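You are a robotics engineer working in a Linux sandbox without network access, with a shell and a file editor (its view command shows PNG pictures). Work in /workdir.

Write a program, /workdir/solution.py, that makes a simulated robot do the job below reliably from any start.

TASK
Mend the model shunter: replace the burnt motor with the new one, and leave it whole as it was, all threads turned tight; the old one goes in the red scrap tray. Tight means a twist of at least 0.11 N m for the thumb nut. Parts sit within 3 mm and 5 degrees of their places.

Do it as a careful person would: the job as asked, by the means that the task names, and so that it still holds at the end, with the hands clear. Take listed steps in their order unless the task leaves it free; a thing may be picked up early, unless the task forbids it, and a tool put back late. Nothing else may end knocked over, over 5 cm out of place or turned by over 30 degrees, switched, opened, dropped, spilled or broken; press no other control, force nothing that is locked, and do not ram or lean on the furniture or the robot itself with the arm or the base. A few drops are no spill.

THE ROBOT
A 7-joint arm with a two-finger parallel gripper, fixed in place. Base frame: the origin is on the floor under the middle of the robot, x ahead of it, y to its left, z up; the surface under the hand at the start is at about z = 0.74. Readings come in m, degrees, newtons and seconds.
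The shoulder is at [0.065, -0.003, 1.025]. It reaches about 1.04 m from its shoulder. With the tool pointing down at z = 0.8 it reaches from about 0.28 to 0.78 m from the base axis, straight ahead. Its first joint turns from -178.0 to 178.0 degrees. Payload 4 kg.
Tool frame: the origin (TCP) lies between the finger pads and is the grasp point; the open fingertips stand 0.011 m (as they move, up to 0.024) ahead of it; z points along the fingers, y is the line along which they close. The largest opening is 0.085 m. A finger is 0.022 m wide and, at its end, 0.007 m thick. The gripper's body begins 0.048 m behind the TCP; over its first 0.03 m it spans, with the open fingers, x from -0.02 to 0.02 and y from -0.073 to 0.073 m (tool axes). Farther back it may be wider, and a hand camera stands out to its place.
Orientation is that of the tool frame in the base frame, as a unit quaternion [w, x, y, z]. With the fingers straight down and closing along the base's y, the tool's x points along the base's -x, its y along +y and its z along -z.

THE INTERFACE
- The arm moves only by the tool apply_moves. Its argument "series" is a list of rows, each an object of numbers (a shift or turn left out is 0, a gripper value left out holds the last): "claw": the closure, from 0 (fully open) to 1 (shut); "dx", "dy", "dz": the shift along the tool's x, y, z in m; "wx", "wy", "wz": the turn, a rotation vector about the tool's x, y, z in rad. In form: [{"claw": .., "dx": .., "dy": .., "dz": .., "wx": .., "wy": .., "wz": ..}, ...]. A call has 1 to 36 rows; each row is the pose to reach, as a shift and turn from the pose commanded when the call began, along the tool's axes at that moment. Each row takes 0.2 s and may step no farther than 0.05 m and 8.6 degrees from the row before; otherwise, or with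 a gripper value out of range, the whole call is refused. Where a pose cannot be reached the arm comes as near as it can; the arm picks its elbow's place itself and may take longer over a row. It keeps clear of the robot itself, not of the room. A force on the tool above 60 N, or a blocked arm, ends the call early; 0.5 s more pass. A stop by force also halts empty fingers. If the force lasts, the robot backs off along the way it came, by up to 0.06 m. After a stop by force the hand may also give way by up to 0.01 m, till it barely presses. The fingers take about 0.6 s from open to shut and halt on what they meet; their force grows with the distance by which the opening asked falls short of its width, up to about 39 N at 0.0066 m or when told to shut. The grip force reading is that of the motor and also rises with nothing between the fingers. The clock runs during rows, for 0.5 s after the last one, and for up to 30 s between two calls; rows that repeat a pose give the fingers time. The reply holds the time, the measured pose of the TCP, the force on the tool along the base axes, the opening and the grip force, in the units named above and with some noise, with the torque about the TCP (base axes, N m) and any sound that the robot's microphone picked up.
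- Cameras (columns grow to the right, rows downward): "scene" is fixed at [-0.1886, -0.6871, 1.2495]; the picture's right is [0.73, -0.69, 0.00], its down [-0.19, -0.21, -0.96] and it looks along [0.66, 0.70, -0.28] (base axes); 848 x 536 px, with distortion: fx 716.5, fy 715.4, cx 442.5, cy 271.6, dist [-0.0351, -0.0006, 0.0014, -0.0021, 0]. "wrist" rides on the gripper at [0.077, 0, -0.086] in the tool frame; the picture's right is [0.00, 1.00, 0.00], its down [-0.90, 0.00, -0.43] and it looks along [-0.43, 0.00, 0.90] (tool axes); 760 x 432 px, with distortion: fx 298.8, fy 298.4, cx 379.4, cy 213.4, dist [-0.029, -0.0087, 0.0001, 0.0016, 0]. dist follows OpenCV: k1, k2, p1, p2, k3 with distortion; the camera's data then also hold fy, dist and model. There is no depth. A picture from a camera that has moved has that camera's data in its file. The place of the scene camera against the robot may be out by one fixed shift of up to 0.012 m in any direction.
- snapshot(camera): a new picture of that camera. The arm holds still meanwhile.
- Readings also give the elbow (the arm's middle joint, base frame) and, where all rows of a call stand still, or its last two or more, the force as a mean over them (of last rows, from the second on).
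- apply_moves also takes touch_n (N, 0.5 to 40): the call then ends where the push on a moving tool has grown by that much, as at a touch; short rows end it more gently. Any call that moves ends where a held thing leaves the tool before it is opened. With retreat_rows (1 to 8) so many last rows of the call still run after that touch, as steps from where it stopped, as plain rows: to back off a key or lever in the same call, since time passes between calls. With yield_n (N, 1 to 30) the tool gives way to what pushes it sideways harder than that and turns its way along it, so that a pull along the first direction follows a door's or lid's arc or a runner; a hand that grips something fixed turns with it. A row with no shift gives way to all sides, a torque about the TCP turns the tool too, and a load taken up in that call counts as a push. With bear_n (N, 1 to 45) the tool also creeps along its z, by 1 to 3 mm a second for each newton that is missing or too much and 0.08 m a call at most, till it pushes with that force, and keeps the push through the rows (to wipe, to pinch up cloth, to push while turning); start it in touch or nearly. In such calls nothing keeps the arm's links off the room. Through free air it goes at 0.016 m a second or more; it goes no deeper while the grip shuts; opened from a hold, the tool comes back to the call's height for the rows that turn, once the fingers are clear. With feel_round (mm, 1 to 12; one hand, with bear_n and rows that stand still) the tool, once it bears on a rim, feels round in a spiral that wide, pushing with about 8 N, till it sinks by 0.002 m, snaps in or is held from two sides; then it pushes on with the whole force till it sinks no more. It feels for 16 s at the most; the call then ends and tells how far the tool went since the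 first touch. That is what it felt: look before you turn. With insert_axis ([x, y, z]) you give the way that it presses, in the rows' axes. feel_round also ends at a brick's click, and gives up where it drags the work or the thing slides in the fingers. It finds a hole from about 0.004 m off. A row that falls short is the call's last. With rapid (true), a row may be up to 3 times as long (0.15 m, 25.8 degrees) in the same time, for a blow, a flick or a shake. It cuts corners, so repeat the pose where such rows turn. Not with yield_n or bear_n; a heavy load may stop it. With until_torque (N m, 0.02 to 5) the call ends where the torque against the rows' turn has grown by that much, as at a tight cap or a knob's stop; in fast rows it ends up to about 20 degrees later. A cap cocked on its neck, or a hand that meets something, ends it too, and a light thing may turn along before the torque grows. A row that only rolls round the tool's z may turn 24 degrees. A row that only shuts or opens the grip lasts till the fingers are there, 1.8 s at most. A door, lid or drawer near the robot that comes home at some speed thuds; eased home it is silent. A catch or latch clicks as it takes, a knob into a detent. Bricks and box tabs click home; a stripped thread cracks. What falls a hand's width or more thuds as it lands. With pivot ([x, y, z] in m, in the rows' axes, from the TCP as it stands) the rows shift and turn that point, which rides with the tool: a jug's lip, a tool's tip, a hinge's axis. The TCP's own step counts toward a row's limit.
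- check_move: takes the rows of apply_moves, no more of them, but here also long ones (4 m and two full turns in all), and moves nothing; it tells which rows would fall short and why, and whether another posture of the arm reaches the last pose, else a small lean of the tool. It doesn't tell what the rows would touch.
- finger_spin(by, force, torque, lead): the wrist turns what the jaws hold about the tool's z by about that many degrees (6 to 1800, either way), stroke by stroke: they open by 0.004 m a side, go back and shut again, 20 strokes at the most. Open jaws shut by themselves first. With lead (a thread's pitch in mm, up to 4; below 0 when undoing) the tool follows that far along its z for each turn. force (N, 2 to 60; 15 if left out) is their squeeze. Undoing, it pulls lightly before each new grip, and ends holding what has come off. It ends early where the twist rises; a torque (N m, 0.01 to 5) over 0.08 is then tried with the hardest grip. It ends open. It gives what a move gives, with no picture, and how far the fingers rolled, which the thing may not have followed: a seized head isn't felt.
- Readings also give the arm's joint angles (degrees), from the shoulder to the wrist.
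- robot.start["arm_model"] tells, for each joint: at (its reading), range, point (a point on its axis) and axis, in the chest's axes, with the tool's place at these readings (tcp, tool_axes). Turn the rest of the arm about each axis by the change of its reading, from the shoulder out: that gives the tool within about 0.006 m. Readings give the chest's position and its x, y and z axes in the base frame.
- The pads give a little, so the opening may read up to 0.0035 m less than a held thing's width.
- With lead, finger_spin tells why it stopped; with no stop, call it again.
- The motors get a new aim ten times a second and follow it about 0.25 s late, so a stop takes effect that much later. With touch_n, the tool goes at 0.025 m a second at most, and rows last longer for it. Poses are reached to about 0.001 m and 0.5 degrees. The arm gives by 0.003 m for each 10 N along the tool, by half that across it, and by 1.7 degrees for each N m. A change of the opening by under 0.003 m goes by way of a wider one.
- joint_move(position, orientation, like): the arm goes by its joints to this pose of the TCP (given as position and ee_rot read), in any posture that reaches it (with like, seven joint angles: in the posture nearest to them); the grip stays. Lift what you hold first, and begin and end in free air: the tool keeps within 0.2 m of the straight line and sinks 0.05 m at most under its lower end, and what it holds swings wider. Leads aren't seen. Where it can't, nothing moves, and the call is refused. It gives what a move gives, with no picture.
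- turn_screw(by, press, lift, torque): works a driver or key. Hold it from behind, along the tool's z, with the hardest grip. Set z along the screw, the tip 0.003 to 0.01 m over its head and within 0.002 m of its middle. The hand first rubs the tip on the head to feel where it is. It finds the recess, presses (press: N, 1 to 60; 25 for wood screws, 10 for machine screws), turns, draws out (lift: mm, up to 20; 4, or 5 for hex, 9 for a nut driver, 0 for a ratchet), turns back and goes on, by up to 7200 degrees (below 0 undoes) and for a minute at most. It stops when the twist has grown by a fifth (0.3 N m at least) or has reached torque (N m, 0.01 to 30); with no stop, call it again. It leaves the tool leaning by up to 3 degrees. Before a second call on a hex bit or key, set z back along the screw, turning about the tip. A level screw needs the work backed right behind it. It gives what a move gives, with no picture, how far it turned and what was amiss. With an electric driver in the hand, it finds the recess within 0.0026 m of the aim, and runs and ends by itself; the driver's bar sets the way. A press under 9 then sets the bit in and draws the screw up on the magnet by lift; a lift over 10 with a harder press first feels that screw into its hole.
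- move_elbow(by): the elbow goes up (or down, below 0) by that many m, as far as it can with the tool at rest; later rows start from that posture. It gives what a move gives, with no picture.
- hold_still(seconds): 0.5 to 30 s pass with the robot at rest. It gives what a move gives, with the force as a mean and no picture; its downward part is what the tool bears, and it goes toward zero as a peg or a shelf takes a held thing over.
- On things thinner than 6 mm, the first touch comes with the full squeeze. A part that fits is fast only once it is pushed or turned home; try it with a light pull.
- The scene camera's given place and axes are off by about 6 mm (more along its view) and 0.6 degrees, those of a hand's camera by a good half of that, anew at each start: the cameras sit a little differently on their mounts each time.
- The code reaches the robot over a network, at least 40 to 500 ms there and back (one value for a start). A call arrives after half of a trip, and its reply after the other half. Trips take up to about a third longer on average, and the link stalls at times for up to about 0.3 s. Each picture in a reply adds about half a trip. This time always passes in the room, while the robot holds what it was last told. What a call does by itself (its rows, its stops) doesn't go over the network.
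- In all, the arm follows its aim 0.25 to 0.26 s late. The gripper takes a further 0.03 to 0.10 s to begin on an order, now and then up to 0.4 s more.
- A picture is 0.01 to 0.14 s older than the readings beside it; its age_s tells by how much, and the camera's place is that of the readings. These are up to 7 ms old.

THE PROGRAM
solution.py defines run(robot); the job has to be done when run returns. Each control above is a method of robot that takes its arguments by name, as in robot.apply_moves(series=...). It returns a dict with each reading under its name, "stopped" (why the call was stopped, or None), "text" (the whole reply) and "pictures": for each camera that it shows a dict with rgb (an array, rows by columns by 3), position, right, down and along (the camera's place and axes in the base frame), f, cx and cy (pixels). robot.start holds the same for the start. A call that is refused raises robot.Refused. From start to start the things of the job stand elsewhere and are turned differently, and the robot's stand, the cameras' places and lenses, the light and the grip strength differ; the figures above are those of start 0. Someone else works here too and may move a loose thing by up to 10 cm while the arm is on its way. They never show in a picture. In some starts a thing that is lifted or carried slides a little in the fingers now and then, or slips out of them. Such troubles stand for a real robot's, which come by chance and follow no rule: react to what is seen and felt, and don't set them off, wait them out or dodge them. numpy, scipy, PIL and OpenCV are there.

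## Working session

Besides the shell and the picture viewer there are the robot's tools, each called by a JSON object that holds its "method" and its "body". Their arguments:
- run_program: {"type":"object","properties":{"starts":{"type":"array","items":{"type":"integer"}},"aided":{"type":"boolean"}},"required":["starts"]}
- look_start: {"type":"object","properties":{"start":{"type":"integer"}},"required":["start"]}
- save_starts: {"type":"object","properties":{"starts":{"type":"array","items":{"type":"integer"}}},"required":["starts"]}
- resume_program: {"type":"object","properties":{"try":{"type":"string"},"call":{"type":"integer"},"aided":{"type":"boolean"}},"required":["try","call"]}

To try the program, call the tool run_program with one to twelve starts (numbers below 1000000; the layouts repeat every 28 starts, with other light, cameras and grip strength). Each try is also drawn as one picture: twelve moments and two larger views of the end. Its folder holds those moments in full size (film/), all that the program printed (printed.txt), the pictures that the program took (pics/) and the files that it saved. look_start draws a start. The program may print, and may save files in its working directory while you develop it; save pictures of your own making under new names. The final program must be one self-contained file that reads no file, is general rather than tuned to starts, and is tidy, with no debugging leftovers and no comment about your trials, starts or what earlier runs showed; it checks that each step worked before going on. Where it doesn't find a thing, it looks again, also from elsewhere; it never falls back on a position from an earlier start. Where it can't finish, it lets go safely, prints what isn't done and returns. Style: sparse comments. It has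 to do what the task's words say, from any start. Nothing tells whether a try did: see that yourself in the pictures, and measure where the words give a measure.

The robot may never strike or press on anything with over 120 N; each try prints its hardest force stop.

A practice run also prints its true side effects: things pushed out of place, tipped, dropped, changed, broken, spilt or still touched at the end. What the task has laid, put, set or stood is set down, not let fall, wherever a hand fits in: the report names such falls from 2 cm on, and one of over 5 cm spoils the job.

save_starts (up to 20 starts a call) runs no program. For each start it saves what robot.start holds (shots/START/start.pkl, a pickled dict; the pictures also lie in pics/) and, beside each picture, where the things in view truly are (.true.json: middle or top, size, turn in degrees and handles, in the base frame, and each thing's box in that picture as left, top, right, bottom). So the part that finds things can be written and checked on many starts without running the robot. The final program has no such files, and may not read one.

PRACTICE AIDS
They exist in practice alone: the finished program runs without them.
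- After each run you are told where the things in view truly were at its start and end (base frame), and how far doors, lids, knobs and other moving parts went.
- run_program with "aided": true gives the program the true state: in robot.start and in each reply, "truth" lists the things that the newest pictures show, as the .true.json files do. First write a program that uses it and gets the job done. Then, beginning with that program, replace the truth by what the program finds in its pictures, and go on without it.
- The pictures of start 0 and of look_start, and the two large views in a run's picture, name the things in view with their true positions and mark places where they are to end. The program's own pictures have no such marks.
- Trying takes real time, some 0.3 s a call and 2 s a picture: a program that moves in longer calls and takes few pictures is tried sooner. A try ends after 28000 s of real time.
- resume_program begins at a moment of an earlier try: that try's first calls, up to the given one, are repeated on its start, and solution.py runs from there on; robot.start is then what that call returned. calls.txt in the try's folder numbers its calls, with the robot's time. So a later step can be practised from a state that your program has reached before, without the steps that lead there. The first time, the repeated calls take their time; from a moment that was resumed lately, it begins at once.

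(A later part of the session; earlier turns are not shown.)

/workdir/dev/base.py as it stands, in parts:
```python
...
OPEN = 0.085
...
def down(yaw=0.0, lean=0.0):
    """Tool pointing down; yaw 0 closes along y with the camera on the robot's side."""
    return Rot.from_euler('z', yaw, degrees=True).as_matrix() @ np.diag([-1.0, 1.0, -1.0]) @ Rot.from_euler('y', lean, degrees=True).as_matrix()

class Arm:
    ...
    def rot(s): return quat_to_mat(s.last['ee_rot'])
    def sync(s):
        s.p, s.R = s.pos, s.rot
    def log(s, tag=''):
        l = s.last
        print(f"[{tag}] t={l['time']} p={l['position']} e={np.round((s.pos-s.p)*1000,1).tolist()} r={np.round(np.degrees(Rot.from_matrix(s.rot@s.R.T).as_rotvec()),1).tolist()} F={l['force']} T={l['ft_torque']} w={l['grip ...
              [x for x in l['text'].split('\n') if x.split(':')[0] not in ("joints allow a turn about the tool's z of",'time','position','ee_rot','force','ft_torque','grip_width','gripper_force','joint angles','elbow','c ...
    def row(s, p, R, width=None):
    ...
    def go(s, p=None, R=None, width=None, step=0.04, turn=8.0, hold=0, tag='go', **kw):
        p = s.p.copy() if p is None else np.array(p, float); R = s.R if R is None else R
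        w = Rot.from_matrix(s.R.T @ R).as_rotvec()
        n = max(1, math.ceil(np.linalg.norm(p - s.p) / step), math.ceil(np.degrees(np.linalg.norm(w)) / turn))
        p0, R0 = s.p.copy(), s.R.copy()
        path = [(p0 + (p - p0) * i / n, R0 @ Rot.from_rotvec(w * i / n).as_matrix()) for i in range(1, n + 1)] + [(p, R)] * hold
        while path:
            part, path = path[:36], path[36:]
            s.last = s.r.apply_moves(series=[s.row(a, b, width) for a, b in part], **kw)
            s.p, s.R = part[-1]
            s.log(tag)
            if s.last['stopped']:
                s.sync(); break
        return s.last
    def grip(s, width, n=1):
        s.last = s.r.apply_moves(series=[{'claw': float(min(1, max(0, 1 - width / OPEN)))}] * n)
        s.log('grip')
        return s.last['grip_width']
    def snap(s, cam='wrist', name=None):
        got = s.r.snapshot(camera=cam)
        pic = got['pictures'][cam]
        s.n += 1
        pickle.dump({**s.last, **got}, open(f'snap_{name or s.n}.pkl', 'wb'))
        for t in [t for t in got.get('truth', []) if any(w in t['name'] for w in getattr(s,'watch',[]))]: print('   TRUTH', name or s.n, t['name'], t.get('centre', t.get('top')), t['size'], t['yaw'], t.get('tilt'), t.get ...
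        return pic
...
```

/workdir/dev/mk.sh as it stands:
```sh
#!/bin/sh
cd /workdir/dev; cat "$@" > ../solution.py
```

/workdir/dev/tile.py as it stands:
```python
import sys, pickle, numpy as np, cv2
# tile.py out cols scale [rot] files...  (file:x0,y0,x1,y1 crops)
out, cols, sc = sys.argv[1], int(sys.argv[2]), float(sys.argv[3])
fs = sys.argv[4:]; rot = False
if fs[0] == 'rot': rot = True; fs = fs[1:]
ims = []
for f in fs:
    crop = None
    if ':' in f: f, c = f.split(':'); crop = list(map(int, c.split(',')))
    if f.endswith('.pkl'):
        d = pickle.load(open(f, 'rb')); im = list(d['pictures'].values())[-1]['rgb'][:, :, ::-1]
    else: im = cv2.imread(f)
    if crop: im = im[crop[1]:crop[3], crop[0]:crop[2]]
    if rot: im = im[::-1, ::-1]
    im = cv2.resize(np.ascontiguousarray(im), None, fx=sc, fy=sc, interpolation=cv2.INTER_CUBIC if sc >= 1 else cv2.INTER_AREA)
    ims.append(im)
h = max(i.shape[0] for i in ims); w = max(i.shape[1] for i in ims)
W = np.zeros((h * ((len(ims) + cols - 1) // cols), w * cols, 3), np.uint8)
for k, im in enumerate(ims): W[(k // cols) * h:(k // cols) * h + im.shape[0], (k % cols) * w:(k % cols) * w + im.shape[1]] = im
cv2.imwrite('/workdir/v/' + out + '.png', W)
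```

```bash
cd /workdir/runs; cat 008*/printed.txt | grep -v '^\[go' | cut -c1-260 | sed 's/ p=\[[^]]*\]//; s/ gf=[0-9.]*//'
```

```text
[grip] t=176.9 e=[0.2, 0.3, -0.3] r=[0.2, 0.0, 0.1] F=[-0.1, -0.2, -0.3] T=[0.05, -0.02, -0.02] w=0.0258  ['mean force: [-0.01, -0.05, 0.12]']
[turn] t=178.6 e=[0.1, 0.2, 0.0] r=[-0.2, -0.1, 0.2] F=[-1.3, 0.7, 0.9] T=[0.01, 0.02, 0.03] w=0.0258  []
[turn] t=180.8 e=[-0.2, -0.2, 0.2] r=[0.1, 0.0, 0.1] F=[-0.1, -0.5, -1.3] T=[0.0, 0.03, 0.04] w=0.0258  []
[-5.1, 70.6, -74.8, 57.5, 65.5, 88.2, 130.7]
[pull] t=181.9 e=[-0.2, -0.2, -1.8] r=[0.1, 0.0, -0.0] F=[0.9, -0.4, -4.2] T=[-0.02, 0.0, 0.04] w=0.0258  ['mean force: [0.7, 0.38, -3.92]']
   TRUTH nut0 thumb nut [0.654, 0.197, 0.838] [0.026, 0.026, 0.012] 91.0 0 [0.832, 0.844] {}
real 10.851331949234009
[grip] t=187.0 e=[-0.4, -0.1, -0.3] r=[0.3, 0.1, -131.3] F=[-0.8, 1.4, 1.4] T=[-0.01, -0.01, -0.02] w=0.0252  ['mean force: [-0.53, 0.17, 0.24]']
[turn] t=187.9 e=[-0.3, -0.2, -0.3] r=[-0.1, -0.3, 138.7] F=[-1.6, 1.4, 0.4] T=[0.05, 0.03, 0.01] w=0.0252  ['out of reach, approached as far as the arm can: row 1 (row 1: joint 7 at its end (1 is at the shoulder); short by 0
[turn] t=188.7 e=[-0.3, -0.2, -0.3] r=[0.1, -0.2, 48.5] F=[-1.2, 2.5, 0.0] T=[0.04, -0.04, -0.02] w=0.0252  ['out of reach, approached as far as the arm can: row 1 (row 1: joint 7 at its end (1 is at the shoulder); short by 0
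[-4.9, 82.6, -101.9, 57.7, 90.1, 103.8, 175.0]
[pull] t=189.8 e=[-0.3, -1.1, -2.1] r=[0.1, -0.2, 48.7] F=[0.8, 2.5, -2.8] T=[0.04, -0.1, 0.02] w=0.0252  ['mean force: [0.67, 3.03, -3.46]']
   TRUTH nut1 thumb nut [0.655, 0.196, 0.838] [0.026, 0.026, 0.012] 92.0 0 [0.832, 0.844] {}
real 7.561439275741577
[grip] t=197.8 e=[-1.3, -3.0, -0.5] r=[0.0, 0.0, 48.7] F=[1.1, 0.0, 0.2] T=[0.01, 0.05, 0.0] w=0.0254  ['mean force: [-0.18, 0.39, 0.19]']
[turn] t=200.0 e=[-0.3, -2.9, -0.2] r=[0.1, -0.3, 48.5] F=[2.1, -1.2, -0.9] T=[-0.01, -0.04, -0.02] w=0.0254  []
[turn] t=202.2 e=[-0.4, -1.1, 0.2] r=[0.1, -0.2, 48.8] F=[2.3, 1.9, -0.9] T=[0.01, 0.01, -0.01] w=0.0254  []
[-5.2, 81.2, -99.0, 57.5, 87.3, 102.1, 175.5]
[pull] t=203.4 e=[-0.6, -1.1, -1.8] r=[0.1, -0.2, 48.8] F=[3.0, 1.4, -3.8] T=[-0.01, -0.12, -0.04] w=0.0254  ['mean force: [2.97, 1.52, -3.12]']
   TRUTH nut2 thumb nut [0.654, 0.196, 0.838] [0.026, 0.026, 0.012] -88.0 0 [0.832, 0.844] {}
real 15.219398736953735
[grip] t=207.1 e=[-3.4, -5.1, -0.4] r=[0.1, 0.1, -131.1] F=[-2.3, 1.6, 0.8] T=[0.07, -0.01, 0.0] w=0.0254  ['mean force: [-1.82, 1.06, 0.64]']
[turn] t=207.9 e=[-3.4, -5.1, -0.4] r=[0.0, -0.2, 138.9] F=[-3.4, 1.5, 0.8] T=[-0.01, 0.01, -0.01] w=0.0254  ['out of reach, approached as far as the arm can: row 1 (row 1: joint 7 at its end (1 is at the shoulder); short by 
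[turn] t=208.7 e=[-3.4, -5.1, -0.4] r=[0.1, -0.1, 48.9] F=[-2.3, 1.2, 0.4] T=[0.04, -0.04, 0.0] w=0.0254  ['out of reach, approached as far as the arm can: row 1 (row 1: joint 7 at its end (1 is at the shoulder); short by 0.0
[-5.2, 83.7, -104.5, 58.5, 92.1, 105.4, 175.1]
[pull] t=209.8 e=[-3.1, -5.2, -2.4] r=[0.1, -0.1, 48.9] F=[-1.1, 2.2, -2.6] T=[0.02, -0.02, -0.02] w=0.0254  ['mean force: [-1.51, 1.7, -2.07]']
   TRUTH nut3 thumb nut [0.655, 0.196, 0.838] [0.026, 0.026, 0.012] -87.0 0 [0.832, 0.844] {}
real 7.669185161590576
[grip] t=217.8 e=[-4.0, -10.1, -0.3] r=[0.0, 0.0, 48.7] F=[2.3, -2.3, 0.2] T=[-0.04, -0.03, -0.02] w=0.0257  ['mean force: [1.57, -0.87, 0.69]']
[turn] t=220.0 e=[-1.6, -9.4, 0.8] r=[0.1, -0.8, 48.5] F=[7.7, 0.5, 0.9] T=[0.05, -0.27, -0.03] w=0.0257  []
[turn] t=222.2 e=[-4.0, -4.9, 2.1] r=[0.0, -0.6, 48.5] F=[2.8, 4.3, 3.2] T=[-0.12, -0.21, -0.05] w=0.0257  []
[-5.4, 81.3, -100.1, 59.0, 88.0, 102.6, 174.0]
[pull] t=223.4 e=[-3.6, -4.9, 0.0] r=[0.1, -0.5, 48.7] F=[4.9, 5.7, 0.0] T=[-0.04, -0.16, -0.03] w=0.0257  ['mean force: [4.08, 5.25, -0.02]']
   TRUTH nut4 thumb nut [0.655, 0.196, 0.839] [0.026, 0.026, 0.012] 88.0 0 [0.833, 0.845] {}
real 13.907395839691162
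[grip] t=227.0 e=[-12.9, -10.9, 0.2] r=[0.0, -0.0, -130.3] F=[0.8, -1.3, 0.0] T=[0.0, -0.05, -0.02] w=0.0252  ['mean force: [0.8, -0.32, -0.2]']
[turn] t=228.1 e=[-12.9, -10.9, 0.2] r=[0.0, 0.0, 139.7] F=[1.1, -1.5, 0.5] T=[-0.02, -0.07, 0.01] w=0.0252  ['out of reach, approached as far as the arm can: row 1 (row 1: joint 7 at its end (1 is at the shoulder); short by 
[turn] t=228.9 e=[-12.9, -10.9, 0.2] r=[0.0, 0.0, 49.6] F=[1.3, -1.2, 0.4] T=[-0.04, 0.0, -0.01] w=0.0252  ['out of reach, approached as far as the arm can: row 1 (row 1: joint 7 at its end (1 is at the shoulder); short by 0.
[-6.0, 83.9, -105.2, 60.2, 92.2, 106.2, 174.9]
[pull] t=230.1 e=[-12.9, -10.9, -1.8] r=[0.0, 0.1, 49.7] F=[0.3, 0.1, -5.0] T=[-0.06, -0.06, -0.02] w=0.0252  ['mean force: [0.88, -0.16, -3.51]']
   TRUTH nut5 thumb nut [0.655, 0.196, 0.839] [0.026, 0.026, 0.012] 89.0 0 [0.833, 0.845] {}
real 6.672476291656494
[grip] t=238.1 e=[-20.3, -17.0, 2.2] r=[-0.6, -0.1, 49.5] F=[4.4, -7.2, 2.5] T=[-0.11, -0.21, -0.06] w=0.025  ['mean force: [5.05, -6.05, 2.87]']
[turn] t=240.2 e=[-19.6, -15.6, 3.1] r=[-0.3, -0.8, 49.3] F=[6.0, -5.3, 3.1] T=[0.0, -0.25, 0.01] w=0.0259  []
[turn] t=242.4 e=[-22.1, -10.1, 2.7] r=[-0.8, -0.6, 49.9] F=[3.8, 1.5, 1.6] T=[-0.19, -0.23, -0.02] w=0.0262  []
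[-5.9, 80.1, -97.8, 61.2, 85.9, 101.4, 173.5]
[pull] t=243.6 e=[-21.9, -10.3, 0.7] r=[-0.5, -0.6, 49.8] F=[4.5, 2.6, -1.1] T=[-0.16, -0.3, -0.03] w=0.0262  ['mean force: [4.83, 2.39, -0.16]']
   TRUTH nut6 thumb nut [0.652, 0.197, 0.84] [0.026, 0.026, 0.012] -178.0 2 [0.833, 0.846] {}
real 20.154576301574707
[grip] t=247.2 e=[-36.3, -7.1, 0.2] r=[-0.3, 0.1, -128.4] F=[-2.7, -1.6, 1.3] T=[-0.06, 0.05, 0.0] w=0.0  ['mean force: [-1.75, -3.33, 1.01]']
[turn] t=248.7 e=[-35.9, -6.9, 0.2] r=[0.4, 0.0, 142.8] F=[-3.1, -0.3, 2.3] T=[-0.01, 0.07, 0.01] w=0.0  ['out of reach, approached as far as the arm can: row 1 (row 1: joint 7 at its end (1 is at the shoulder); short by 0.00
[turn] t=249.4 e=[-36.0, -6.9, 0.1] r=[0.2, 0.2, 53.0] F=[-3.4, -1.1, 1.6] T=[-0.01, 0.08, 0.02] w=0.0  ['out of reach, approached as far as the arm can: row 1 (row 1: joint 7 at its end (1 is at the shoulder); short by 0.0 m
[-6.4, 86.1, -109.5, 64.2, 94.7, 109.3, 175.1]
[pull] t=250.6 e=[-36.0, -6.8, -1.8] r=[0.2, 0.4, 52.8] F=[-3.3, -0.8, -0.2] T=[0.0, 0.07, 0.02] w=0.0  ['mean force: [-2.83, -0.2, -0.52]']
   TRUTH nut7 thumb nut [0.654, 0.197, 0.839] [0.026, 0.026, 0.012] 132.0 0 [0.833, 0.845] {}
real 11.16252064704895
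[grip] t=258.8 e=[-56.7, -1.5, -0.8] r=[0.0, 0.0, 52.9] F=[0.2, 0.9, -0.4] T=[0.01, 0.01, 0.02] w=0.0001  ['mean force: [-0.18, 0.07, -0.26]']
[turn] t=261.0 e=[-56.6, -1.4, -0.8] r=[0.3, -0.1, 53.2] F=[0.8, 0.5, 1.4] T=[0.01, 0.02, 0.03] w=0.0001  []
[turn] t=263.2 e=[-56.4, -1.2, -0.8] r=[0.4, 0.1, 53.1] F=[1.0, -0.3, 0.6] T=[-0.01, -0.02, -0.01] w=0.0001  []
[-5.2, 81.0, -99.4, 62.9, 85.8, 102.3, 174.2]
[pull] t=264.3 e=[-56.3, -1.4, -0.6] r=[0.2, 0.0, 52.9] F=[0.0, -0.5, 0.4] T=[-0.02, 0.01, 0.01] w=0.0001  ['mean force: [0.25, 0.11, 0.27]']
[pull] t=265.5 e=[-56.3, -1.6, -0.3] r=[0.2, 0.0, 52.9] F=[-0.2, 0.0, 0.2] T=[0.0, 0.01, 0.01] w=0.0001  ['mean force: [0.08, -0.16, -0.24]']
[pull] t=266.9 e=[-56.7, -1.6, -0.5] r=[0.4, 0.0, 52.9] F=[-0.1, -0.5, -0.3] T=[0.02, 0.02, -0.03] w=0.0001  []
   TRUTH nut8 thumb nut [0.653, 0.196, 0.839] [0.026, 0.026, 0.012] -83.0 0 [0.833, 0.845] {}
```

```bash
cd /workdir/dev; python3 - <<'EOF'
s=open('base.py').read()
s=s.replace("""            if s.last['stopped']:
                s.sync(); break
        return s.last""","""            if s.last['stopped'] or 'out of reach' in s.last['text']:
                s.sync(); break
        return s.last
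    def roll(s, deg, dz=0.0, width=None, per=23.0, tag='roll', **kw):
        n = math.ceil(abs(deg) / per)
        rows = [dict(wz=float(-np.radians(deg) * i / n), dz=float(-dz * i / n)) for i in range(1, n + 1)]
        if width is not None:
            for r in rows: r['claw'] = 1 - width / OPEN
        s.last = s.r.apply_moves(series=rows, **kw)
        s.p = s.p + s.R @ np.array([0, 0, -dz]); s.R = s.R @ Rot.from_euler('z', -deg, degrees=True).as_matrix()
        s.log(tag)
        if s.last['stopped'] or 'out of reach' in s.last['text']: s.sync()
    def fine(s, p, R=None, tol=0.0003):
        p = np.array(p, float); R = s.R if R is None else R
        s.go(p, R, step=0.02)
        for k in range(4):
            e = p - s.pos
            if np.linalg.norm(e) < tol: break
            s.go(s.p + e, R @ s.rot.T @ s.R, tag='fine')""")
open('base.py','w').write(s)
EOF
cat > e5.py <<'EOF'
import time
def run(robot):
    a = Arm(robot)
    a.watch=['nut']
    cx, cy = 0.655, 0.18
    z=0.857
    off=False
    a.fine([cx,cy+0.0163,z], down(-90))
    for i in range(9):
        a.roll(-150, width=0.04)
        a.fine([cx,cy+0.0163,z])
        a.grip(0)
        a.roll(150, dz=0.0004, until_torque=0.2, tag='turn')
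        print(a.last['joint angles'])
        stop=a.last['stopped']
        p0=a.p.copy()
        for k in range(6 if stop else 1):
            a.go(a.p+[0,0,0.002], hold=2, tag='pull')
            if a.last['mean force'][2]>-1.5:
                off=True
                break
        if off:
            a.go(a.p+[0,0,0.02], step=0.003, touch_n=8, tag='pull')
            a.snap(name=f'nut{i}')
            break
        a.go(p0)
        a.grip(0.04)
        a.snap(name=f'nut{i}')
        if stop: break
        z+=0.0004
    if not off: return
    a.watch=['nut','weight','circuit','burnt']
    D=down(-90)
    def put(x,y,z,w):
        a.go([a.p[0],a.p[1],0.89], D); a.go([x,y,0.89]); a.go([x,y,z+0.008])
        a.go([x,y,z-0.008], touch_n=2.5, step=0.002, tag='touch'); a.grip(w); a.go([x,y,0.80]); 
    put(0.56,0.06,0.7650,0.045); a.snap(name='nutT'); a.go([0.56,0.06,0.89])
    for nm,y,z,px,py,pz in (('w',0.0,0.8425,0.43,0.06,0.7655),('b',-0.025,0.833,0.43,0.2,0.7655),('m',-0.034,0.824,0.43,0.33,0.772)):
        a.fine([cx,cy+y,0.875]); a.snap(name=nm+'0')
        a.fine([cx,cy+y,z]); a.snap(name=nm+'1')
        a.grip(0); a.snap(name=nm+'2')
        a.go(a.p+[0,0,0.003], hold=2, tag='pull')
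        a.go(a.p+[0,0,0.03], step=0.003, touch_n=10, tag='pull'); a.snap(name=nm+'3')
        put(px,py,pz,0.045); a.snap(name=nm+'T'); a.go([px,py,0.89])
    a.fine([cx,cy-0.02,0.85]); a.snap(name='bare')
EOF
./mk.sh base.py e5.py
```

```text
(no output)
```

{"method": "resume_program", "body": {"try": "006_start1", "call": 63, "aided": true}}

```text
start 1: the program ran to its end; ended at 335 s after 157 calls; force stops 2, the hardest at 69 N; side effects: shunter chassis tipped; shunter chassis was pushed out of place; picture: runs/009_start1/film.png
truly, at the start (base frame, m): new motor middle [0.626, -0.016, 0.75], turned 22.0 degrees; long bonnet middle [0.655, 0.151, 0.824], turned -90.0 degrees; shunter cab middle [0.655, 0.241, 0.829], turned -90.0 degrees; red scrap tray top [0.706, 0.439, 0.744], turned -122.0 degrees; shunter chassis middle [0.655, 0.18, 0.798], turned -90.0 degrees; service cradle middle [0.655, 0.18, 0.762], turned -90.0 degrees
truly, at the end (base frame, m): new motor middle [0.629, -0.056, 0.75], turned 11.0 degrees; circuit board middle [0.489, 0.042, 0.762], turned -90.0 degrees; ballast weight middle [0.484, 0.067, 0.765], turned -90.0 degrees; long bonnet middle [0.426, 0.186, 0.772], turned -114.0 degrees; thumb nut middle [0.471, 0.081, 0.768], turned 98.0 degrees; shunter cab middle [0.515, 0.326, 0.777], turned -90.0 degrees; burnt motor middle [0.505, 0.04, 0.75], turned -90.0 degrees; service cradle middle [0.63, 0.098, 0.762], turned -80.0 degrees; shunter chassis middle [0.514, 0.071, 0.768], turned -82.0 degrees; spares board middle [0.746, -0.088, 0.743], turned -88.0 degrees; shunter leaflet middle [0.913, 0.314, 0.873], turned -90.0 degrees; scrap tray middle [0.706, 0.439, 0.752], turned -122.0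 degrees
ged by as much as was asked; the commanded pose now lies on the row's line, as far along as the tool got ['stops so far: 2, the hardest at 69 N', "stopped in row 6: the force on the tool changed by as much as was asked; the commanded pose now lies on the row's line, as far along as the tool got"]
[grip] t=326.4 p=[0.4299, 0.3287, 0.7711] e=[-0.1, 0.2, 0.0] r=[0.0, 0.0, 0.0] F=[0.9, 0.8, -0.5] T=[0.02, -0.02, 0.03] w=0.0452 gf=0.1  ['mean force: [0.05, 0.16, 0.07]', 'stops so far: 2, the hardest at 69 N']
[go] t=327.3 p=[0.4296, 0.3299, 0.8005] e=[-0.4, -0.1, 0.5] r=[-0.2, 0.2, 0.0] F=[0.2, -0.3, 0.0] T=[0.03, 0.04, 0.0] w=0.0452 gf=0.1  ['stops so far: 2, the hardest at 69 N']
   TRUTH mT circuit board [0.489, 0.042, 0.762] [0.107, 0.03, 0.012] -90.0 90 [0.74, 0.784] {}
   TRUTH mT ballast weight [0.484, 0.067, 0.765] [0.06, 0.028, 0.011] -90.0 90 [0.746, 0.783] {}
   TRUTH mT thumb nut [0.471, 0.081, 0.768] [0.026, 0.026, 0.012] 98.0 90 [0.75, 0.786] {}
   TRUTH mT burnt motor [0.505, 0.04, 0.75] [0.062, 0.02, 0.02] -90.0 180 [0.74, 0.76] {}
[go] t=328.6 p=[0.429, 0.3303, 0.8906] e=[-1.0, 0.3, 0.6] r=[-0.2, 0.2, 0.0] F=[0.5, 0.1, -0.2] T=[0.01, 0.05, -0.01] w=0.0452 gf=0.0  ['stops so far: 2, the hardest at 69 N']
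[go] t=332.2 p=[0.6543, 0.1609, 0.8504] e=[-0.7, 0.9, 0.4] r=[-0.2, 0.3, 0.1] F=[-0.2, 0.2, 0.0] T=[-0.01, 0.0, 0.02] w=0.0452 gf=0.0  ['stops so far: 2, the hardest at 69 N']
[fine] t=333.0 p=[0.6556, 0.16, 0.8508] e=[-0.1, 0.9, 1.2] r=[0.0, 0.3, 0.0] F=[0.1, 0.6, 0.5] T=[0.01, 0.0, -0.04] w=0.0452 gf=0.1  ['stops so far: 2, the hardest at 69 N']
[fine] t=333.7 p=[0.6545, 0.1612, 0.8493] e=[-0.6, 2.1, 0.5] r=[-0.5, 0.0, 0.1] F=[-0.4, 0.7, 0.7] T=[-0.04, -0.01, 0.03] w=0.0452 gf=0.0  ['stops so far: 2, the hardest at 69 N']
[fine] t=334.5 p=[0.6559, 0.1588, 0.85] e=[0.3, 0.9, 0.5] r=[-0.1, 0.1, 0.0] F=[0.4, 0.7, 0.0] T=[0.02, 0.01, 0.02] w=0.0452 gf=0.1  ['stops so far: 2, the hardest at 69 N']
[fine] t=335.3 p=[0.6549, 0.1598, 0.8498] e=[0.2, 0.7, 0.3] r=[-0.3, 0.0, -0.1] F=[-0.4, 0.2, 0.2] T=[-0.01, 0.02, -0.04] w=0.0452 gf=0.0  ['stops so far: 2, the hardest at 69 N']
   TRUTH bare circuit board [0.489, 0.042, 0.762] [0.107, 0.03, 0.012] -90.0 90 [0.74, 0.784] {}
   TRUTH bare ballast weight [0.484, 0.067, 0.765] [0.06, 0.028, 0.011] -90.0 90 [0.746, 0.783] {}
   TRUTH bare thumb nut [0.471, 0.081, 0.768] [0.026, 0.026, 0.012] 98.0 90 [0.75, 0.786] {}
   TRUTH bare burnt motor [0.505, 0.04, 0.75] [0.062, 0.02, 0.02] -90.0 180 [0.74, 0.76] {}
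```

```bash
cd /workdir/runs; cat 009*/printed.txt | grep -v -E '^\[(go|fine|roll|grip)' | cut -c1-230 | sed 's/ p=\[[^]]*\]//; s/ gf=[0-9.]*//' | head -50
```

```text
[turn] t=186.2 e=[0.0, 0.6, 0.5] r=[0.3, 0.1, 0.5] F=[-0.9, 2.3, 0.9] T=[0.0, -0.1, -0.01] w=0.0261  []
[-3.1, 65.4, -61.9, 57.4, 54.0, 82.1, 44.8]
[pull] t=187.3 e=[0.1, 0.5, -1.5] r=[0.4, 0.2, 0.5] F=[0.1, 3.0, -2.8] T=[0.05, -0.09, -0.03] w=0.0261  ['mean force: [-0.25, 3.55, -2.75]']
   TRUTH nut0 thumb nut [0.655, 0.196, 0.838] [0.026, 0.026, 0.012] 61.0 0 [0.832, 0.844] {}
[turn] t=196.7 e=[1.2, -1.5, 0.2] r=[-0.2, -0.2, 0.4] F=[-2.9, -1.6, 0.9] T=[-0.07, -0.02, 0.0] w=0.0261  []
[-2.8, 65.3, -61.6, 57.5, 54.5, 82.2, 44.3]
[pull] t=197.8 e=[1.3, -1.4, -1.8] r=[-0.3, -0.0, 0.1] F=[0.0, -2.2, -2.1] T=[-0.06, -0.1, 0.0] w=0.0261  ['mean force: [-0.91, -2.1, -2.76]']
   TRUTH nut1 thumb nut [0.655, 0.197, 0.838] [0.026, 0.026, 0.012] -149.0 0 [0.832, 0.844] {}
[turn] t=209.4 e=[-0.3, 1.9, 0.2] r=[0.2, 0.1, 0.5] F=[-1.0, 3.9, 0.3] T=[0.02, -0.15, -0.04] w=0.0262  []
[-3.0, 65.0, -61.4, 58.1, 53.9, 81.6, 44.1]
[pull] t=210.6 e=[-0.3, 1.9, -1.7] r=[0.4, 0.2, 0.5] F=[0.0, 3.8, -3.4] T=[0.11, -0.19, 0.03] w=0.0262  ['mean force: [0.29, 4.1, -2.96]']
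   TRUTH nut2 thumb nut [0.654, 0.196, 0.839] [0.026, 0.026, 0.012] 1.0 0 [0.833, 0.845] {}
[turn] t=220.7 e=[0.7, -0.9, 0.2] r=[0.1, 0.1, 0.4] F=[-3.5, -0.6, -0.4] T=[-0.03, 0.07, -0.01] w=0.0261  []
[-3.2, 64.8, -61.3, 58.6, 54.2, 81.0, 44.0]
[pull] t=221.9 e=[0.7, -0.9, -1.8] r=[0.1, 0.1, 0.2] F=[-1.3, -0.2, -4.6] T=[-0.03, 0.0, 0.0] w=0.0261  ['mean force: [-2.1, 0.09, -3.27]']
   TRUTH nut3 thumb nut [0.656, 0.196, 0.839] [0.026, 0.026, 0.012] 152.0 0 [0.833, 0.845] {}
[turn] t=233.6 e=[1.2, -1.3, 0.0] r=[-0.0, 0.2, -0.1] F=[-1.2, -1.7, -0.5] T=[-0.03, -0.1, -0.02] w=0.026  []
[-3.1, 64.6, -61.0, 58.6, 53.9, 81.0, 43.3]
[pull] t=234.8 e=[1.0, -1.3, -2.0] r=[-0.1, 0.1, 0.1] F=[-0.3, -2.9, -3.1] T=[-0.01, -0.08, -0.01] w=0.026  ['mean force: [1.02, -2.48, -2.54]']
   TRUTH nut4 thumb nut [0.655, 0.196, 0.84] [0.026, 0.026, 0.012] -58.0 0 [0.834, 0.846] {}
[turn] t=246.6 e=[1.2, -1.3, 0.9] r=[-0.0, -0.1, 0.2] F=[-1.8, -2.1, 1.2] T=[-0.05, 0.02, 0.01] w=0.0258  []
[-3.2, 64.5, -61.1, 58.7, 53.9, 80.9, 43.2]
[pull] t=247.8 e=[1.2, -1.2, -1.1] r=[-0.2, -0.3, -0.0] F=[-0.8, -2.5, -1.7] T=[-0.05, -0.05, -0.07] w=0.0258  ['mean force: [-0.01, -2.55, -0.82]']
[pull] t=249.0 e=[0.2, -0.6, -21.1] r=[-0.0, 0.0, 0.1] F=[0.4, 0.6, 0.2] T=[0.04, 0.15, 0.01] w=0.0258 stopped in row 3: the force on the tool changed by as much as was asked; the commanded pose 
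   TRUTH nut5 thumb nut [0.654, 0.197, 0.84] [0.026, 0.026, 0.012] 92.0 0 [0.834, 0.846] {}
[touch] t=253.6 e=[1.6, 4.9, 71.6] r=[0.2, 0.0, 0.1] F=[-2.4, 2.4, -8.5] T=[-0.01, 0.03, 0.01] w=0.0253 stopped in row 2: the force on the tool changed by as much as was asked; the commanded pose 
   TRUTH nutT circuit board [0.596, 0.06, 0.835] [0.107, 0.03, 0.012] -43.0 8 [0.821, 0.849] {}
   TRUTH nutT ballast weight [0.579, 0.077, 0.843] [0.06, 0.028, 0.011] -43.0 8 [0.833, 0.853] {}
   TRUTH nutT thumb nut [0.57, 0.087, 0.862] [0.026, 0.026, 0.012] 105.0 8 [0.853, 0.87] {}
   TRUTH nutT burnt motor [0.597, 0.06, 0.818] [0.062, 0.02, 0.02] -43.0 8 [0.804, 0.833] {}
   TRUTH w0 circuit board [0.476, 0.04, 0.756] [0.107, 0.03, 0.012] -89.0 105 [0.738, 0.775] {}
   TRUTH w0 ballast weight [0.472, 0.065, 0.756] [0.06, 0.028, 0.011] -89.0 105 [0.74, 0.772] {}
   TRUTH w0 thumb nut [0.459, 0.079, 0.754] [0.026, 0.026, 0.012] 108.0 106 [0.735, 0.773] {}
   TRUTH w0 burnt motor [0.497, 0.04, 0.75] [0.062, 0.02, 0.02] -87.0 180 [0.74, 0.76] {}
   TRUTH w1 circuit board [0.476, 0.04, 0.756] [0.107, 0.03, 0.012] -89.0 105 [0.738, 0.775] {}
   TRUTH w1 ballast weight [0.472, 0.065, 0.756] [0.06, 0.028, 0.011] -89.0 105 [0.74, 0.772] {}
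   TRUTH w1 thumb nut [0.459, 0.079, 0.754] [0.026, 0.026, 0.012] 108.0 106 [0.735, 0.773] {}
   TRUTH w1 burnt motor [0.497, 0.04, 0.75] [0.062, 0.02, 0.02] -87.0 180 [0.74, 0.76] {}
   TRUTH w2 circuit board [0.476, 0.04, 0.756] [0.107, 0.03, 0.012] -89.0 105 [0.738, 0.775] {}
   TRUTH w2 ballast weight [0.472, 0.065, 0.756] [0.06, 0.028, 0.011] -89.0 105 [0.74, 0.772] {}
   TRUTH w2 thumb nut [0.459, 0.079, 0.754] [0.026, 0.026, 0.012] 108.0 106 [0.735, 0.773] {}
   TRUTH w2 burnt motor [0.497, 0.04, 0.75] [0.062, 0.02, 0.02] -87.0 180 [0.74, 0.76] {}
[pull] t=266.7 e=[1.2, -2.1, 0.2] r=[-0.3, 0.0, -0.3] F=[-0.7, -0.4, 0.0] T=[0.01, 0.0, -0.01] w=0.0002  ['mean force: [0.15, 0.21, 0.32]', 'stops so far: 1, the hardest at 69 N']
[pull] t=269.5 e=[2.0, -2.0, 0.4] r=[-0.2, 0.0, -0.3] F=[0.2, 0.0, 0.1] T=[-0.03, 0.01, -0.01] w=0.0002  ['stops so far: 1, the hardest at 69 N']
   TRUTH w3 circuit board [0.476, 0.04, 0.756] [0.107, 0.03, 0.012] -89.0 105 [0.738, 0.775] {}
   TRUTH w3 ballast weight [0.472, 0.065, 0.756] [0.06, 0.028, 0.011] -89.0 105 [0.74, 0.772] {}
   TRUTH w3 thumb nut [0.459, 0.079, 0.754] [0.026, 0.026, 0.012] 108.0 106 [0.735, 0.773] {}
   TRUTH w3 burnt motor [0.497, 0.04, 0.75] [0.062, 0.02, 0.02] -87.0 180 [0.74, 0.76] {}
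[touch] t=275.6 e=[1.3, -1.3, 6.6] r=[-0.1, -0.2, -0.2] F=[-0.5, -0.2, 0.6] T=[0.0, 0.03, 0.03] w=0.0002 stopped in row 7: the force on the tool changed by as much as was asked; the commanded pos
   TRUTH wT circuit board [0.489, 0.042, 0.762] [0.107, 0.03, 0.012] -90.0 89 [0.74, 0.784] {}
```

```bash
cd /workdir/dev; python3 - <<'EOF'
s=open('base.py').read()
s=s.replace("""{l['stopped'] or ''}""","""{(l['stopped'] or '')[:50]}""").replace("""[x for x in l['text']""","""[x[:90] for x in l['text']""").replace("""if x.split(':')[0] not in (""","""if not x.startswith('stop') and x.split(':')[0] not in (""")
open('base.py','w').write(s)
s=open('e5.py').read()
i=s.index("    z=0.857"); j=s.index("    if not off: return")
s=s[:i]+"""    z=0.8595
    off=False
    a.fine([cx,cy+0.0165,z], down(-90))
    a.grip(0)
    for i in range(5):
        p0=a.p.copy()
        a.go(a.p+[0,0,0.008], step=0.001, touch_n=[2.5,4,4,6,6][i], tag='pull')
        off = not a.last['stopped']
        a.go(hold=2, tag='rest'); a.snap(name=f'nut{i}')
        if off: 
            a.go(a.p+[0,0,0.02], step=0.003, touch_n=4, tag='pull'); off = not a.last['stopped']
            break
        a.go(p0)
        a.roll(15, per=3, until_torque=0.1, tag='turn')
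        a.go(hold=2, tag='rest'); a.snap(name=f'nutb{i}')
"""+s[j:]
open('e6.py','w').write(s)
EOF
./mk.sh base.py e6.py
```

```text
(no output)
```

{"method": "resume_program", "body": {"try": "007_start1", "call": 68, "aided": true}}

```text
start 1: the program ran to its end; ended at 384 s after 96 calls; force stops 0; side effects: none; picture: runs/010_start1/film.png
truly, at the start (base frame, m): new motor middle [0.626, -0.016, 0.75], turned 22.0 degrees; long bonnet middle [0.655, 0.151, 0.824], turned -90.0 degrees; shunter cab middle [0.655, 0.241, 0.829], turned -90.0 degrees; red scrap tray top [0.706, 0.439, 0.744], turned -122.0 degrees; shunter chassis middle [0.655, 0.18, 0.798], turned -90.0 degrees; service cradle middle [0.655, 0.18, 0.762], turned -90.0 degrees
truly, at the end (base frame, m): new motor middle [0.626, -0.016, 0.75], turned 22.0 degrees; circuit board middle [0.43, 0.201, 0.746], turned -90.0 degrees; ballast weight middle [0.429, 0.061, 0.745], turned -90.0 degrees; long bonnet middle [0.505, 0.18, 0.772], turned -92.0 degrees; thumb nut middle [0.56, 0.06, 0.746], turned -89.0 degrees; shunter cab middle [0.515, 0.325, 0.777], turned -91.0 degrees; burnt motor middle [0.431, 0.338, 0.75], turned -90.0 degrees; shunter chassis middle [0.655, 0.181, 0.798], turned -90.0 degrees; service cradle middle [0.655, 0.18, 0.762], turned -90.0 degrees; spares board middle [0.746, -0.088, 0.743], turned -88.0 degrees; shunter leaflet middle [0.913, 0.314, 0.873], turned -90.0 degrees; scrap tray middle [0.706, 0.439, 0.752], turned -122.0 degrees
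1, -1.4] T=[-0.03, 0.0, -0.02] w=0.02 gf=29.8  []
   TRUTH m3 circuit board [0.43, 0.201, 0.746] [0.107, 0.03, 0.012] -90.0 0 [0.74, 0.752] {}
   TRUTH m3 ballast weight [0.429, 0.061, 0.745] [0.06, 0.028, 0.011] -90.0 0 [0.74, 0.751] {}
   TRUTH m3 thumb nut [0.56, 0.06, 0.746] [0.026, 0.026, 0.012] -89.0 0 [0.74, 0.752] {}
   TRUTH m3 burnt motor [0.655, 0.155, 0.836] [0.062, 0.02, 0.02] -90.0 0 [0.826, 0.846] {}
[go] t=370.7 p=[0.6557, 0.1464, 0.891] e=[0.8, -0.1, 1.0] r=[0.2, -0.1, -0.2] F=[-0.4, 0.7, 0.1] T=[0.02, 0.0, 0.0] w=0.02 gf=29.5  []
[go] t=372.9 p=[0.4304, 0.3305, 0.8902] e=[0.4, 0.5, 0.2] r=[0.1, -0.1, -0.2] F=[-0.6, -0.8, -0.7] T=[0.02, 0.0, 0.01] w=0.02 gf=29.2  []
[go] t=374.2 p=[0.4299, 0.3297, 0.7797] e=[-0.1, -0.3, -0.3] r=[0.2, 0.0, -0.2] F=[0.0, -0.1, -0.9] T=[0.0, 0.02, 0.01] w=0.02 gf=30.0  []
[touch] t=376.1 p=[0.4303, 0.3303, 0.7728] e=[0.3, 0.3, 8.8] r=[0.2, 0.0, -0.2] F=[0.1, -0.2, 0.3] T=[-0.02, 0.0, -0.03] w=0.02 gf=29.8 stopped in row 7: the force on the tool changed by []
[grip] t=377.1 p=[0.4303, 0.3303, 0.7728] e=[0.0, 0.0, 0.0] r=[0.0, 0.0, 0.0] F=[-0.1, 0.1, -0.8] T=[0.02, -0.01, -0.03] w=0.045 gf=0.2  ['mean force: [-0.08, -0.02, -0.03]']
[go] t=377.9 p=[0.4299, 0.3298, 0.7998] e=[-0.1, -0.2, -0.2] r=[0.1, -0.1, -0.0] F=[0.3, 0.5, -0.3] T=[-0.02, -0.03, 0.02] w=0.045 gf=0.0  []
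   TRUTH mT circuit board [0.43, 0.201, 0.746] [0.107, 0.03, 0.012] -90.0 0 [0.74, 0.752] {}
   TRUTH mT ballast weight [0.429, 0.061, 0.745] [0.06, 0.028, 0.011] -90.0 0 [0.74, 0.751] {}
   TRUTH mT thumb nut [0.56, 0.06, 0.746] [0.026, 0.026, 0.012] -89.0 0 [0.74, 0.752] {}
   TRUTH mT burnt motor [0.431, 0.338, 0.75] [0.062, 0.02, 0.02] -90.0 0 [0.74, 0.76] {}
[go] t=379.1 p=[0.4299, 0.3298, 0.8889] e=[-0.1, -0.2, -1.1] r=[0.1, -0.1, -0.0] F=[-1.0, 0.7, -0.8] T=[0.05, 0.01, 0.03] w=0.045 gf=0.0  []
[go] t=382.7 p=[0.6557, 0.161, 0.8492] e=[0.7, 1.0, -0.8] r=[0.1, 0.1, 0.0] F=[-0.3, 0.3, -0.2] T=[-0.01, 0.01, -0.01] w=0.045 gf=0.0  []
[fine] t=383.5 p=[0.6548, 0.1599, 0.8501] e=[0.5, 0.9, -0.7] r=[-0.0, -0.0, 0.1] F=[0.3, -0.4, 0.0] T=[-0.02, -0.03, -0.01] w=0.045 gf=0.1  []
   TRUTH bare circuit board [0.43, 0.201, 0.746] [0.107, 0.03, 0.012] -90.0 0 [0.74, 0.752] {}
   TRUTH bare ballast weight [0.429, 0.061, 0.745] [0.06, 0.028, 0.011] -90.0 0 [0.74, 0.751] {}
   TRUTH bare thumb nut [0.56, 0.06, 0.746] [0.026, 0.026, 0.012] -89.0 0 [0.74, 0.752] {}
   TRUTH bare burnt motor [0.431, 0.338, 0.75] [0.062, 0.02, 0.02] -90.0 0 [0.74, 0.76] {}
```

```bash
cd /workdir/runs; cat 010*/printed.txt | grep -v -E '^\[(go|fine|roll|grip)' | cut -c1-250 | sed 's/ gf=[0-9.]*//' | grep -v -E 'TRUTH (w. (thumb|circ|burnt)|b. (thumb|ball|burnt)|m. (thumb|ball|circ))' | head -50
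```

```text
[pull] t=292.8 p=[0.6555, 0.1965, 0.8614] e=[1.3, -0.3, 2.2] r=[0.1, -0.2, 0.2] F=[1.1, -0.9, 3.7] T=[0.0, -0.03, -0.03] w=0.0259  []
[rest] t=293.9 p=[0.6554, 0.1965, 0.8614] e=[1.2, -0.3, 2.2] r=[0.1, -0.2, 0.2] F=[1.2, -0.8, 4.0] T=[-0.03, -0.08, -0.01] w=0.0259  ['mean force: [0.58, -0.9, 3.66]']
   TRUTH nut0 thumb nut [0.655, 0.197, 0.84] [0.026, 0.026, 0.012] -89.0 0 [0.834, 0.846] {}
[pull] t=296.0 p=[0.6543, 0.1971, 0.88] e=[0.1, 0.3, 0.8] r=[0.1, 0.1, 0.2] F=[0.0, 0.5, -0.1] T=[0.01, 0.01, 0.03] w=0.0259  []
[touch] t=301.3 p=[0.5597, 0.0599, 0.7668] e=[-0.3, -0.1, 9.8] r=[-0.2, 0.2, 0.1] F=[0.3, 0.5, 0.1] T=[0.02, -0.04, 0.0] w=0.0259 stopped in row 6: the force on the tool changed by []
   TRUTH nutT circuit board [0.655, 0.156, 0.818] [0.107, 0.03, 0.012] -90.0 0 [0.812, 0.824] {}
   TRUTH nutT ballast weight [0.655, 0.181, 0.823] [0.06, 0.028, 0.011] -90.0 0 [0.817, 0.828] {}
   TRUTH nutT thumb nut [0.56, 0.06, 0.746] [0.026, 0.026, 0.012] -89.0 0 [0.74, 0.752] {}
   TRUTH nutT burnt motor [0.655, 0.154, 0.802] [0.062, 0.02, 0.02] -90.0 0 [0.792, 0.812] {}
   TRUTH w0 ballast weight [0.655, 0.181, 0.823] [0.06, 0.028, 0.011] -90.0 0 [0.817, 0.828] {}
   TRUTH w1 ballast weight [0.655, 0.181, 0.823] [0.06, 0.028, 0.011] -90.0 0 [0.817, 0.828] {}
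   TRUTH w2 ballast weight [0.655, 0.181, 0.823] [0.06, 0.028, 0.011] -90.0 0 [0.817, 0.829] {}
[pull] t=316.6 p=[0.6544, 0.1807, 0.8454] e=[-0.3, -0.1, 0.4] r=[0.2, -0.2, 0.2] F=[-0.5, -0.4, -0.8] T=[-0.01, 0.04, -0.03] w=0.028  ['mean force: [0.16, -0.04, -0.99]']
[pull] t=319.4 p=[0.6552, 0.1801, 0.876] e=[0.5, -0.7, 1.0] r=[0.2, -0.2, 0.2] F=[-0.4, 1.2, -1.5] T=[-0.01, -0.04, 0.03] w=0.028  []
   TRUTH w3 ballast weight [0.655, 0.181, 0.856] [0.06, 0.028, 0.011] -90.0 0 [0.851, 0.862] {}
[touch] t=325.4 p=[0.4295, 0.0603, 0.7654] e=[-0.5, 0.3, 7.9] r=[0.2, -0.1, 0.1] F=[0.0, -0.5, 0.1] T=[-0.05, 0.0, 0.01] w=0.028 stopped in row 6: the force on the tool changed by []
   TRUTH wT ballast weight [0.429, 0.061, 0.745] [0.06, 0.028, 0.011] -90.0 0 [0.74, 0.751] {}
   TRUTH b0 circuit board [0.655, 0.156, 0.818] [0.107, 0.03, 0.012] -90.0 0 [0.812, 0.824] {}
   TRUTH b1 circuit board [0.655, 0.156, 0.818] [0.107, 0.03, 0.012] -90.0 0 [0.812, 0.824] {}
   TRUTH b2 circuit board [0.655, 0.156, 0.819] [0.107, 0.03, 0.012] -90.0 1 [0.812, 0.825] {}
[pull] t=342.0 p=[0.6551, 0.154, 0.835] e=[0.5, -1.1, -0.3] r=[0.0, -0.2, -0.2] F=[-0.1, 0.7, 0.4] T=[0.02, -0.01, -0.01] w=0.0299  ['mean force: [-0.09, -0.02, -0.1]']
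[pull] t=344.7 p=[0.655, 0.1541, 0.8654] e=[0.4, -1.0, 0.1] r=[0.0, -0.2, -0.1] F=[0.0, 0.3, 0.1] T=[0.0, -0.03, 0.0] w=0.0299  []
   TRUTH b3 circuit board [0.655, 0.155, 0.851] [0.107, 0.03, 0.012] -90.0 1 [0.845, 0.857] {}
[touch] t=350.7 p=[0.4303, 0.1997, 0.7636] e=[0.3, -0.3, 6.1] r=[-0.2, -0.0, -0.2] F=[0.1, 0.5, 0.7] T=[0.02, -0.01, 0.01] w=0.0299 stopped in row 8: the force on the tool changed by []
   TRUTH bT circuit board [0.43, 0.201, 0.746] [0.107, 0.03, 0.012] -90.0 0 [0.74, 0.752] {}
   TRUTH m0 burnt motor [0.655, 0.154, 0.802] [0.062, 0.02, 0.02] -90.0 0 [0.792, 0.812] {}
   TRUTH m1 burnt motor [0.655, 0.154, 0.802] [0.062, 0.02, 0.02] -90.0 0 [0.792, 0.812] {}
   TRUTH m2 burnt motor [0.655, 0.154, 0.802] [0.062, 0.02, 0.02] -90.0 0 [0.792, 0.812] {}
[pull] t=366.9 p=[0.6553, 0.1471, 0.8274] e=[0.4, 0.6, -0.1] r=[0.0, 0.0, 0.1] F=[0.4, -0.6, -0.3] T=[0.01, 0.0, -0.03] w=0.02  ['mean force: [-0.12, -0.33, -0.37]']
[pull] t=369.7 p=[0.6552, 0.1471, 0.8581] e=[0.3, 0.6, 0.6] r=[0.0, 0.0, 0.1] F=[-0.4, 0.1, -1.4] T=[-0.03, 0.0, -0.02] w=0.02  []
   TRUTH m3 burnt motor [0.655, 0.155, 0.836] [0.062, 0.02, 0.02] -90.0 0 [0.826, 0.846] {}
[touch] t=376.1 p=[0.4303, 0.3303, 0.7728] e=[0.3, 0.3, 8.8] r=[0.2, 0.0, -0.2] F=[0.1, -0.2, 0.3] T=[-0.02, 0.0, -0.03] w=0.02 stopped in row 7: the force on the tool changed by []
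   TRUTH mT burnt motor [0.431, 0.338, 0.75] [0.062, 0.02, 0.02] -90.0 0 [0.74, 0.76] {}
   TRUTH bare circuit board [0.43, 0.201, 0.746] [0.107, 0.03, 0.012] -90.0 0 [0.74, 0.752] {}
   TRUTH bare ballast weight [0.429, 0.061, 0.745] [0.06, 0.028, 0.011] -90.0 0 [0.74, 0.751] {}
   TRUTH bare thumb nut [0.56, 0.06, 0.746] [0.026, 0.026, 0.012] -89.0 0 [0.74, 0.752] {}
   TRUTH bare burnt motor [0.431, 0.338, 0.75] [0.062, 0.02, 0.02] -90.0 0 [0.74, 0.76] {}
```

```bash
cd /workdir/runs; head -12 010*/printed.txt | cut -c1-220; cd ../dev;  R=../runs/010_start1; python3 tile.py a 4 1.5 rot $R/snap_{nut0,w0,w1,w3,b0,b1,b3,m0,m1,m3,bare,mT}.pkl:250,100,510,400
```

```text
[go] t=286.5 p=[0.655, 0.1964, 0.8617] e=[0.0, -0.1, 2.2] r=[-0.1, -0.2, 0.2] F=[-0.5, -0.5, 3.5] T=[-0.02, 0.03, 0.0] w=0.0259 gf=29.8  []
[fine] t=287.3 p=[0.6552, 0.1963, 0.8616] e=[0.2, -0.3, 4.3] r=[0.1, 0.1, -0.2] F=[-0.6, -1.1, 4.8] T=[-0.04, 0.05, 0.02] w=0.0259 gf=29.3  []
[fine] t=288.1 p=[0.6552, 0.1965, 0.8616] e=[0.4, -0.3, 6.4] r=[-0.1, -0.1, 0.0] F=[-2.0, -1.4, 9.2] T=[-0.03, 0.11, -0.03] w=0.0259 gf=29.6  []
[fine] t=288.9 p=[0.6554, 0.1965, 0.8614] e=[0.8, -0.3, 8.3] r=[0.0, -0.2, 0.1] F=[-1.8, -1.7, 10.1] T=[-0.09, 0.07, -0.03] w=0.0259 gf=29.5  []
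[fine] t=289.6 p=[0.6554, 0.1965, 0.8614] e=[1.2, -0.3, 10.2] r=[0.1, -0.2, 0.2] F=[-2.3, -2.4, 14.1] T=[-0.05, 0.11, -0.04] w=0.0259 gf=29.5  []
[grip] t=290.4 p=[0.6555, 0.1965, 0.8614] e=[1.3, -0.3, 10.2] r=[0.1, -0.2, 0.2] F=[-2.9, -1.6, 12.7] T=[-0.12, 0.12, 0.02] w=0.0259 gf=30.0  ['mean force: [-2.94, -2.11, 13.0]']
[pull] t=292.8 p=[0.6555, 0.1965, 0.8614] e=[1.3, -0.3, 2.2] r=[0.1, -0.2, 0.2] F=[1.1, -0.9, 3.7] T=[0.0, -0.03, -0.03] w=0.0259 gf=30.2  []
[rest] t=293.9 p=[0.6554, 0.1965, 0.8614] e=[1.2, -0.3, 2.2] r=[0.1, -0.2, 0.2] F=[1.2, -0.8, 4.0] T=[-0.03, -0.08, -0.01] w=0.0259 gf=29.9  ['mean force: [0.58, -0.9, 3.66]']
   TRUTH nut0 thumb nut [0.655, 0.197, 0.84] [0.026, 0.026, 0.012] -89.0 0 [0.834, 0.846] {}
[pull] t=296.0 p=[0.6543, 0.1971, 0.88] e=[0.1, 0.3, 0.8] r=[0.1, 0.1, 0.2] F=[0.0, 0.5, -0.1] T=[0.01, 0.01, 0.03] w=0.0259 gf=30.0  []
[go] t=296.8 p=[0.6535, 0.1965, 0.8904] e=[-0.7, -0.3, 0.4] r=[0.1, 0.2, 0.2] F=[-0.1, -0.3, -0.7] T=[0.0, 0.01, 0.0] w=0.0259 gf=29.8  []
[go] t=298.4 p=[0.5588, 0.0609, 0.8923] e=[-1.2, 0.9, 2.3] r=[0.2, 0.2, 0.2] F=[0.1, 0.0, 0.1] T=[-0.01, 0.04, 0.02] w=0.0259 gf=29.7  []
```

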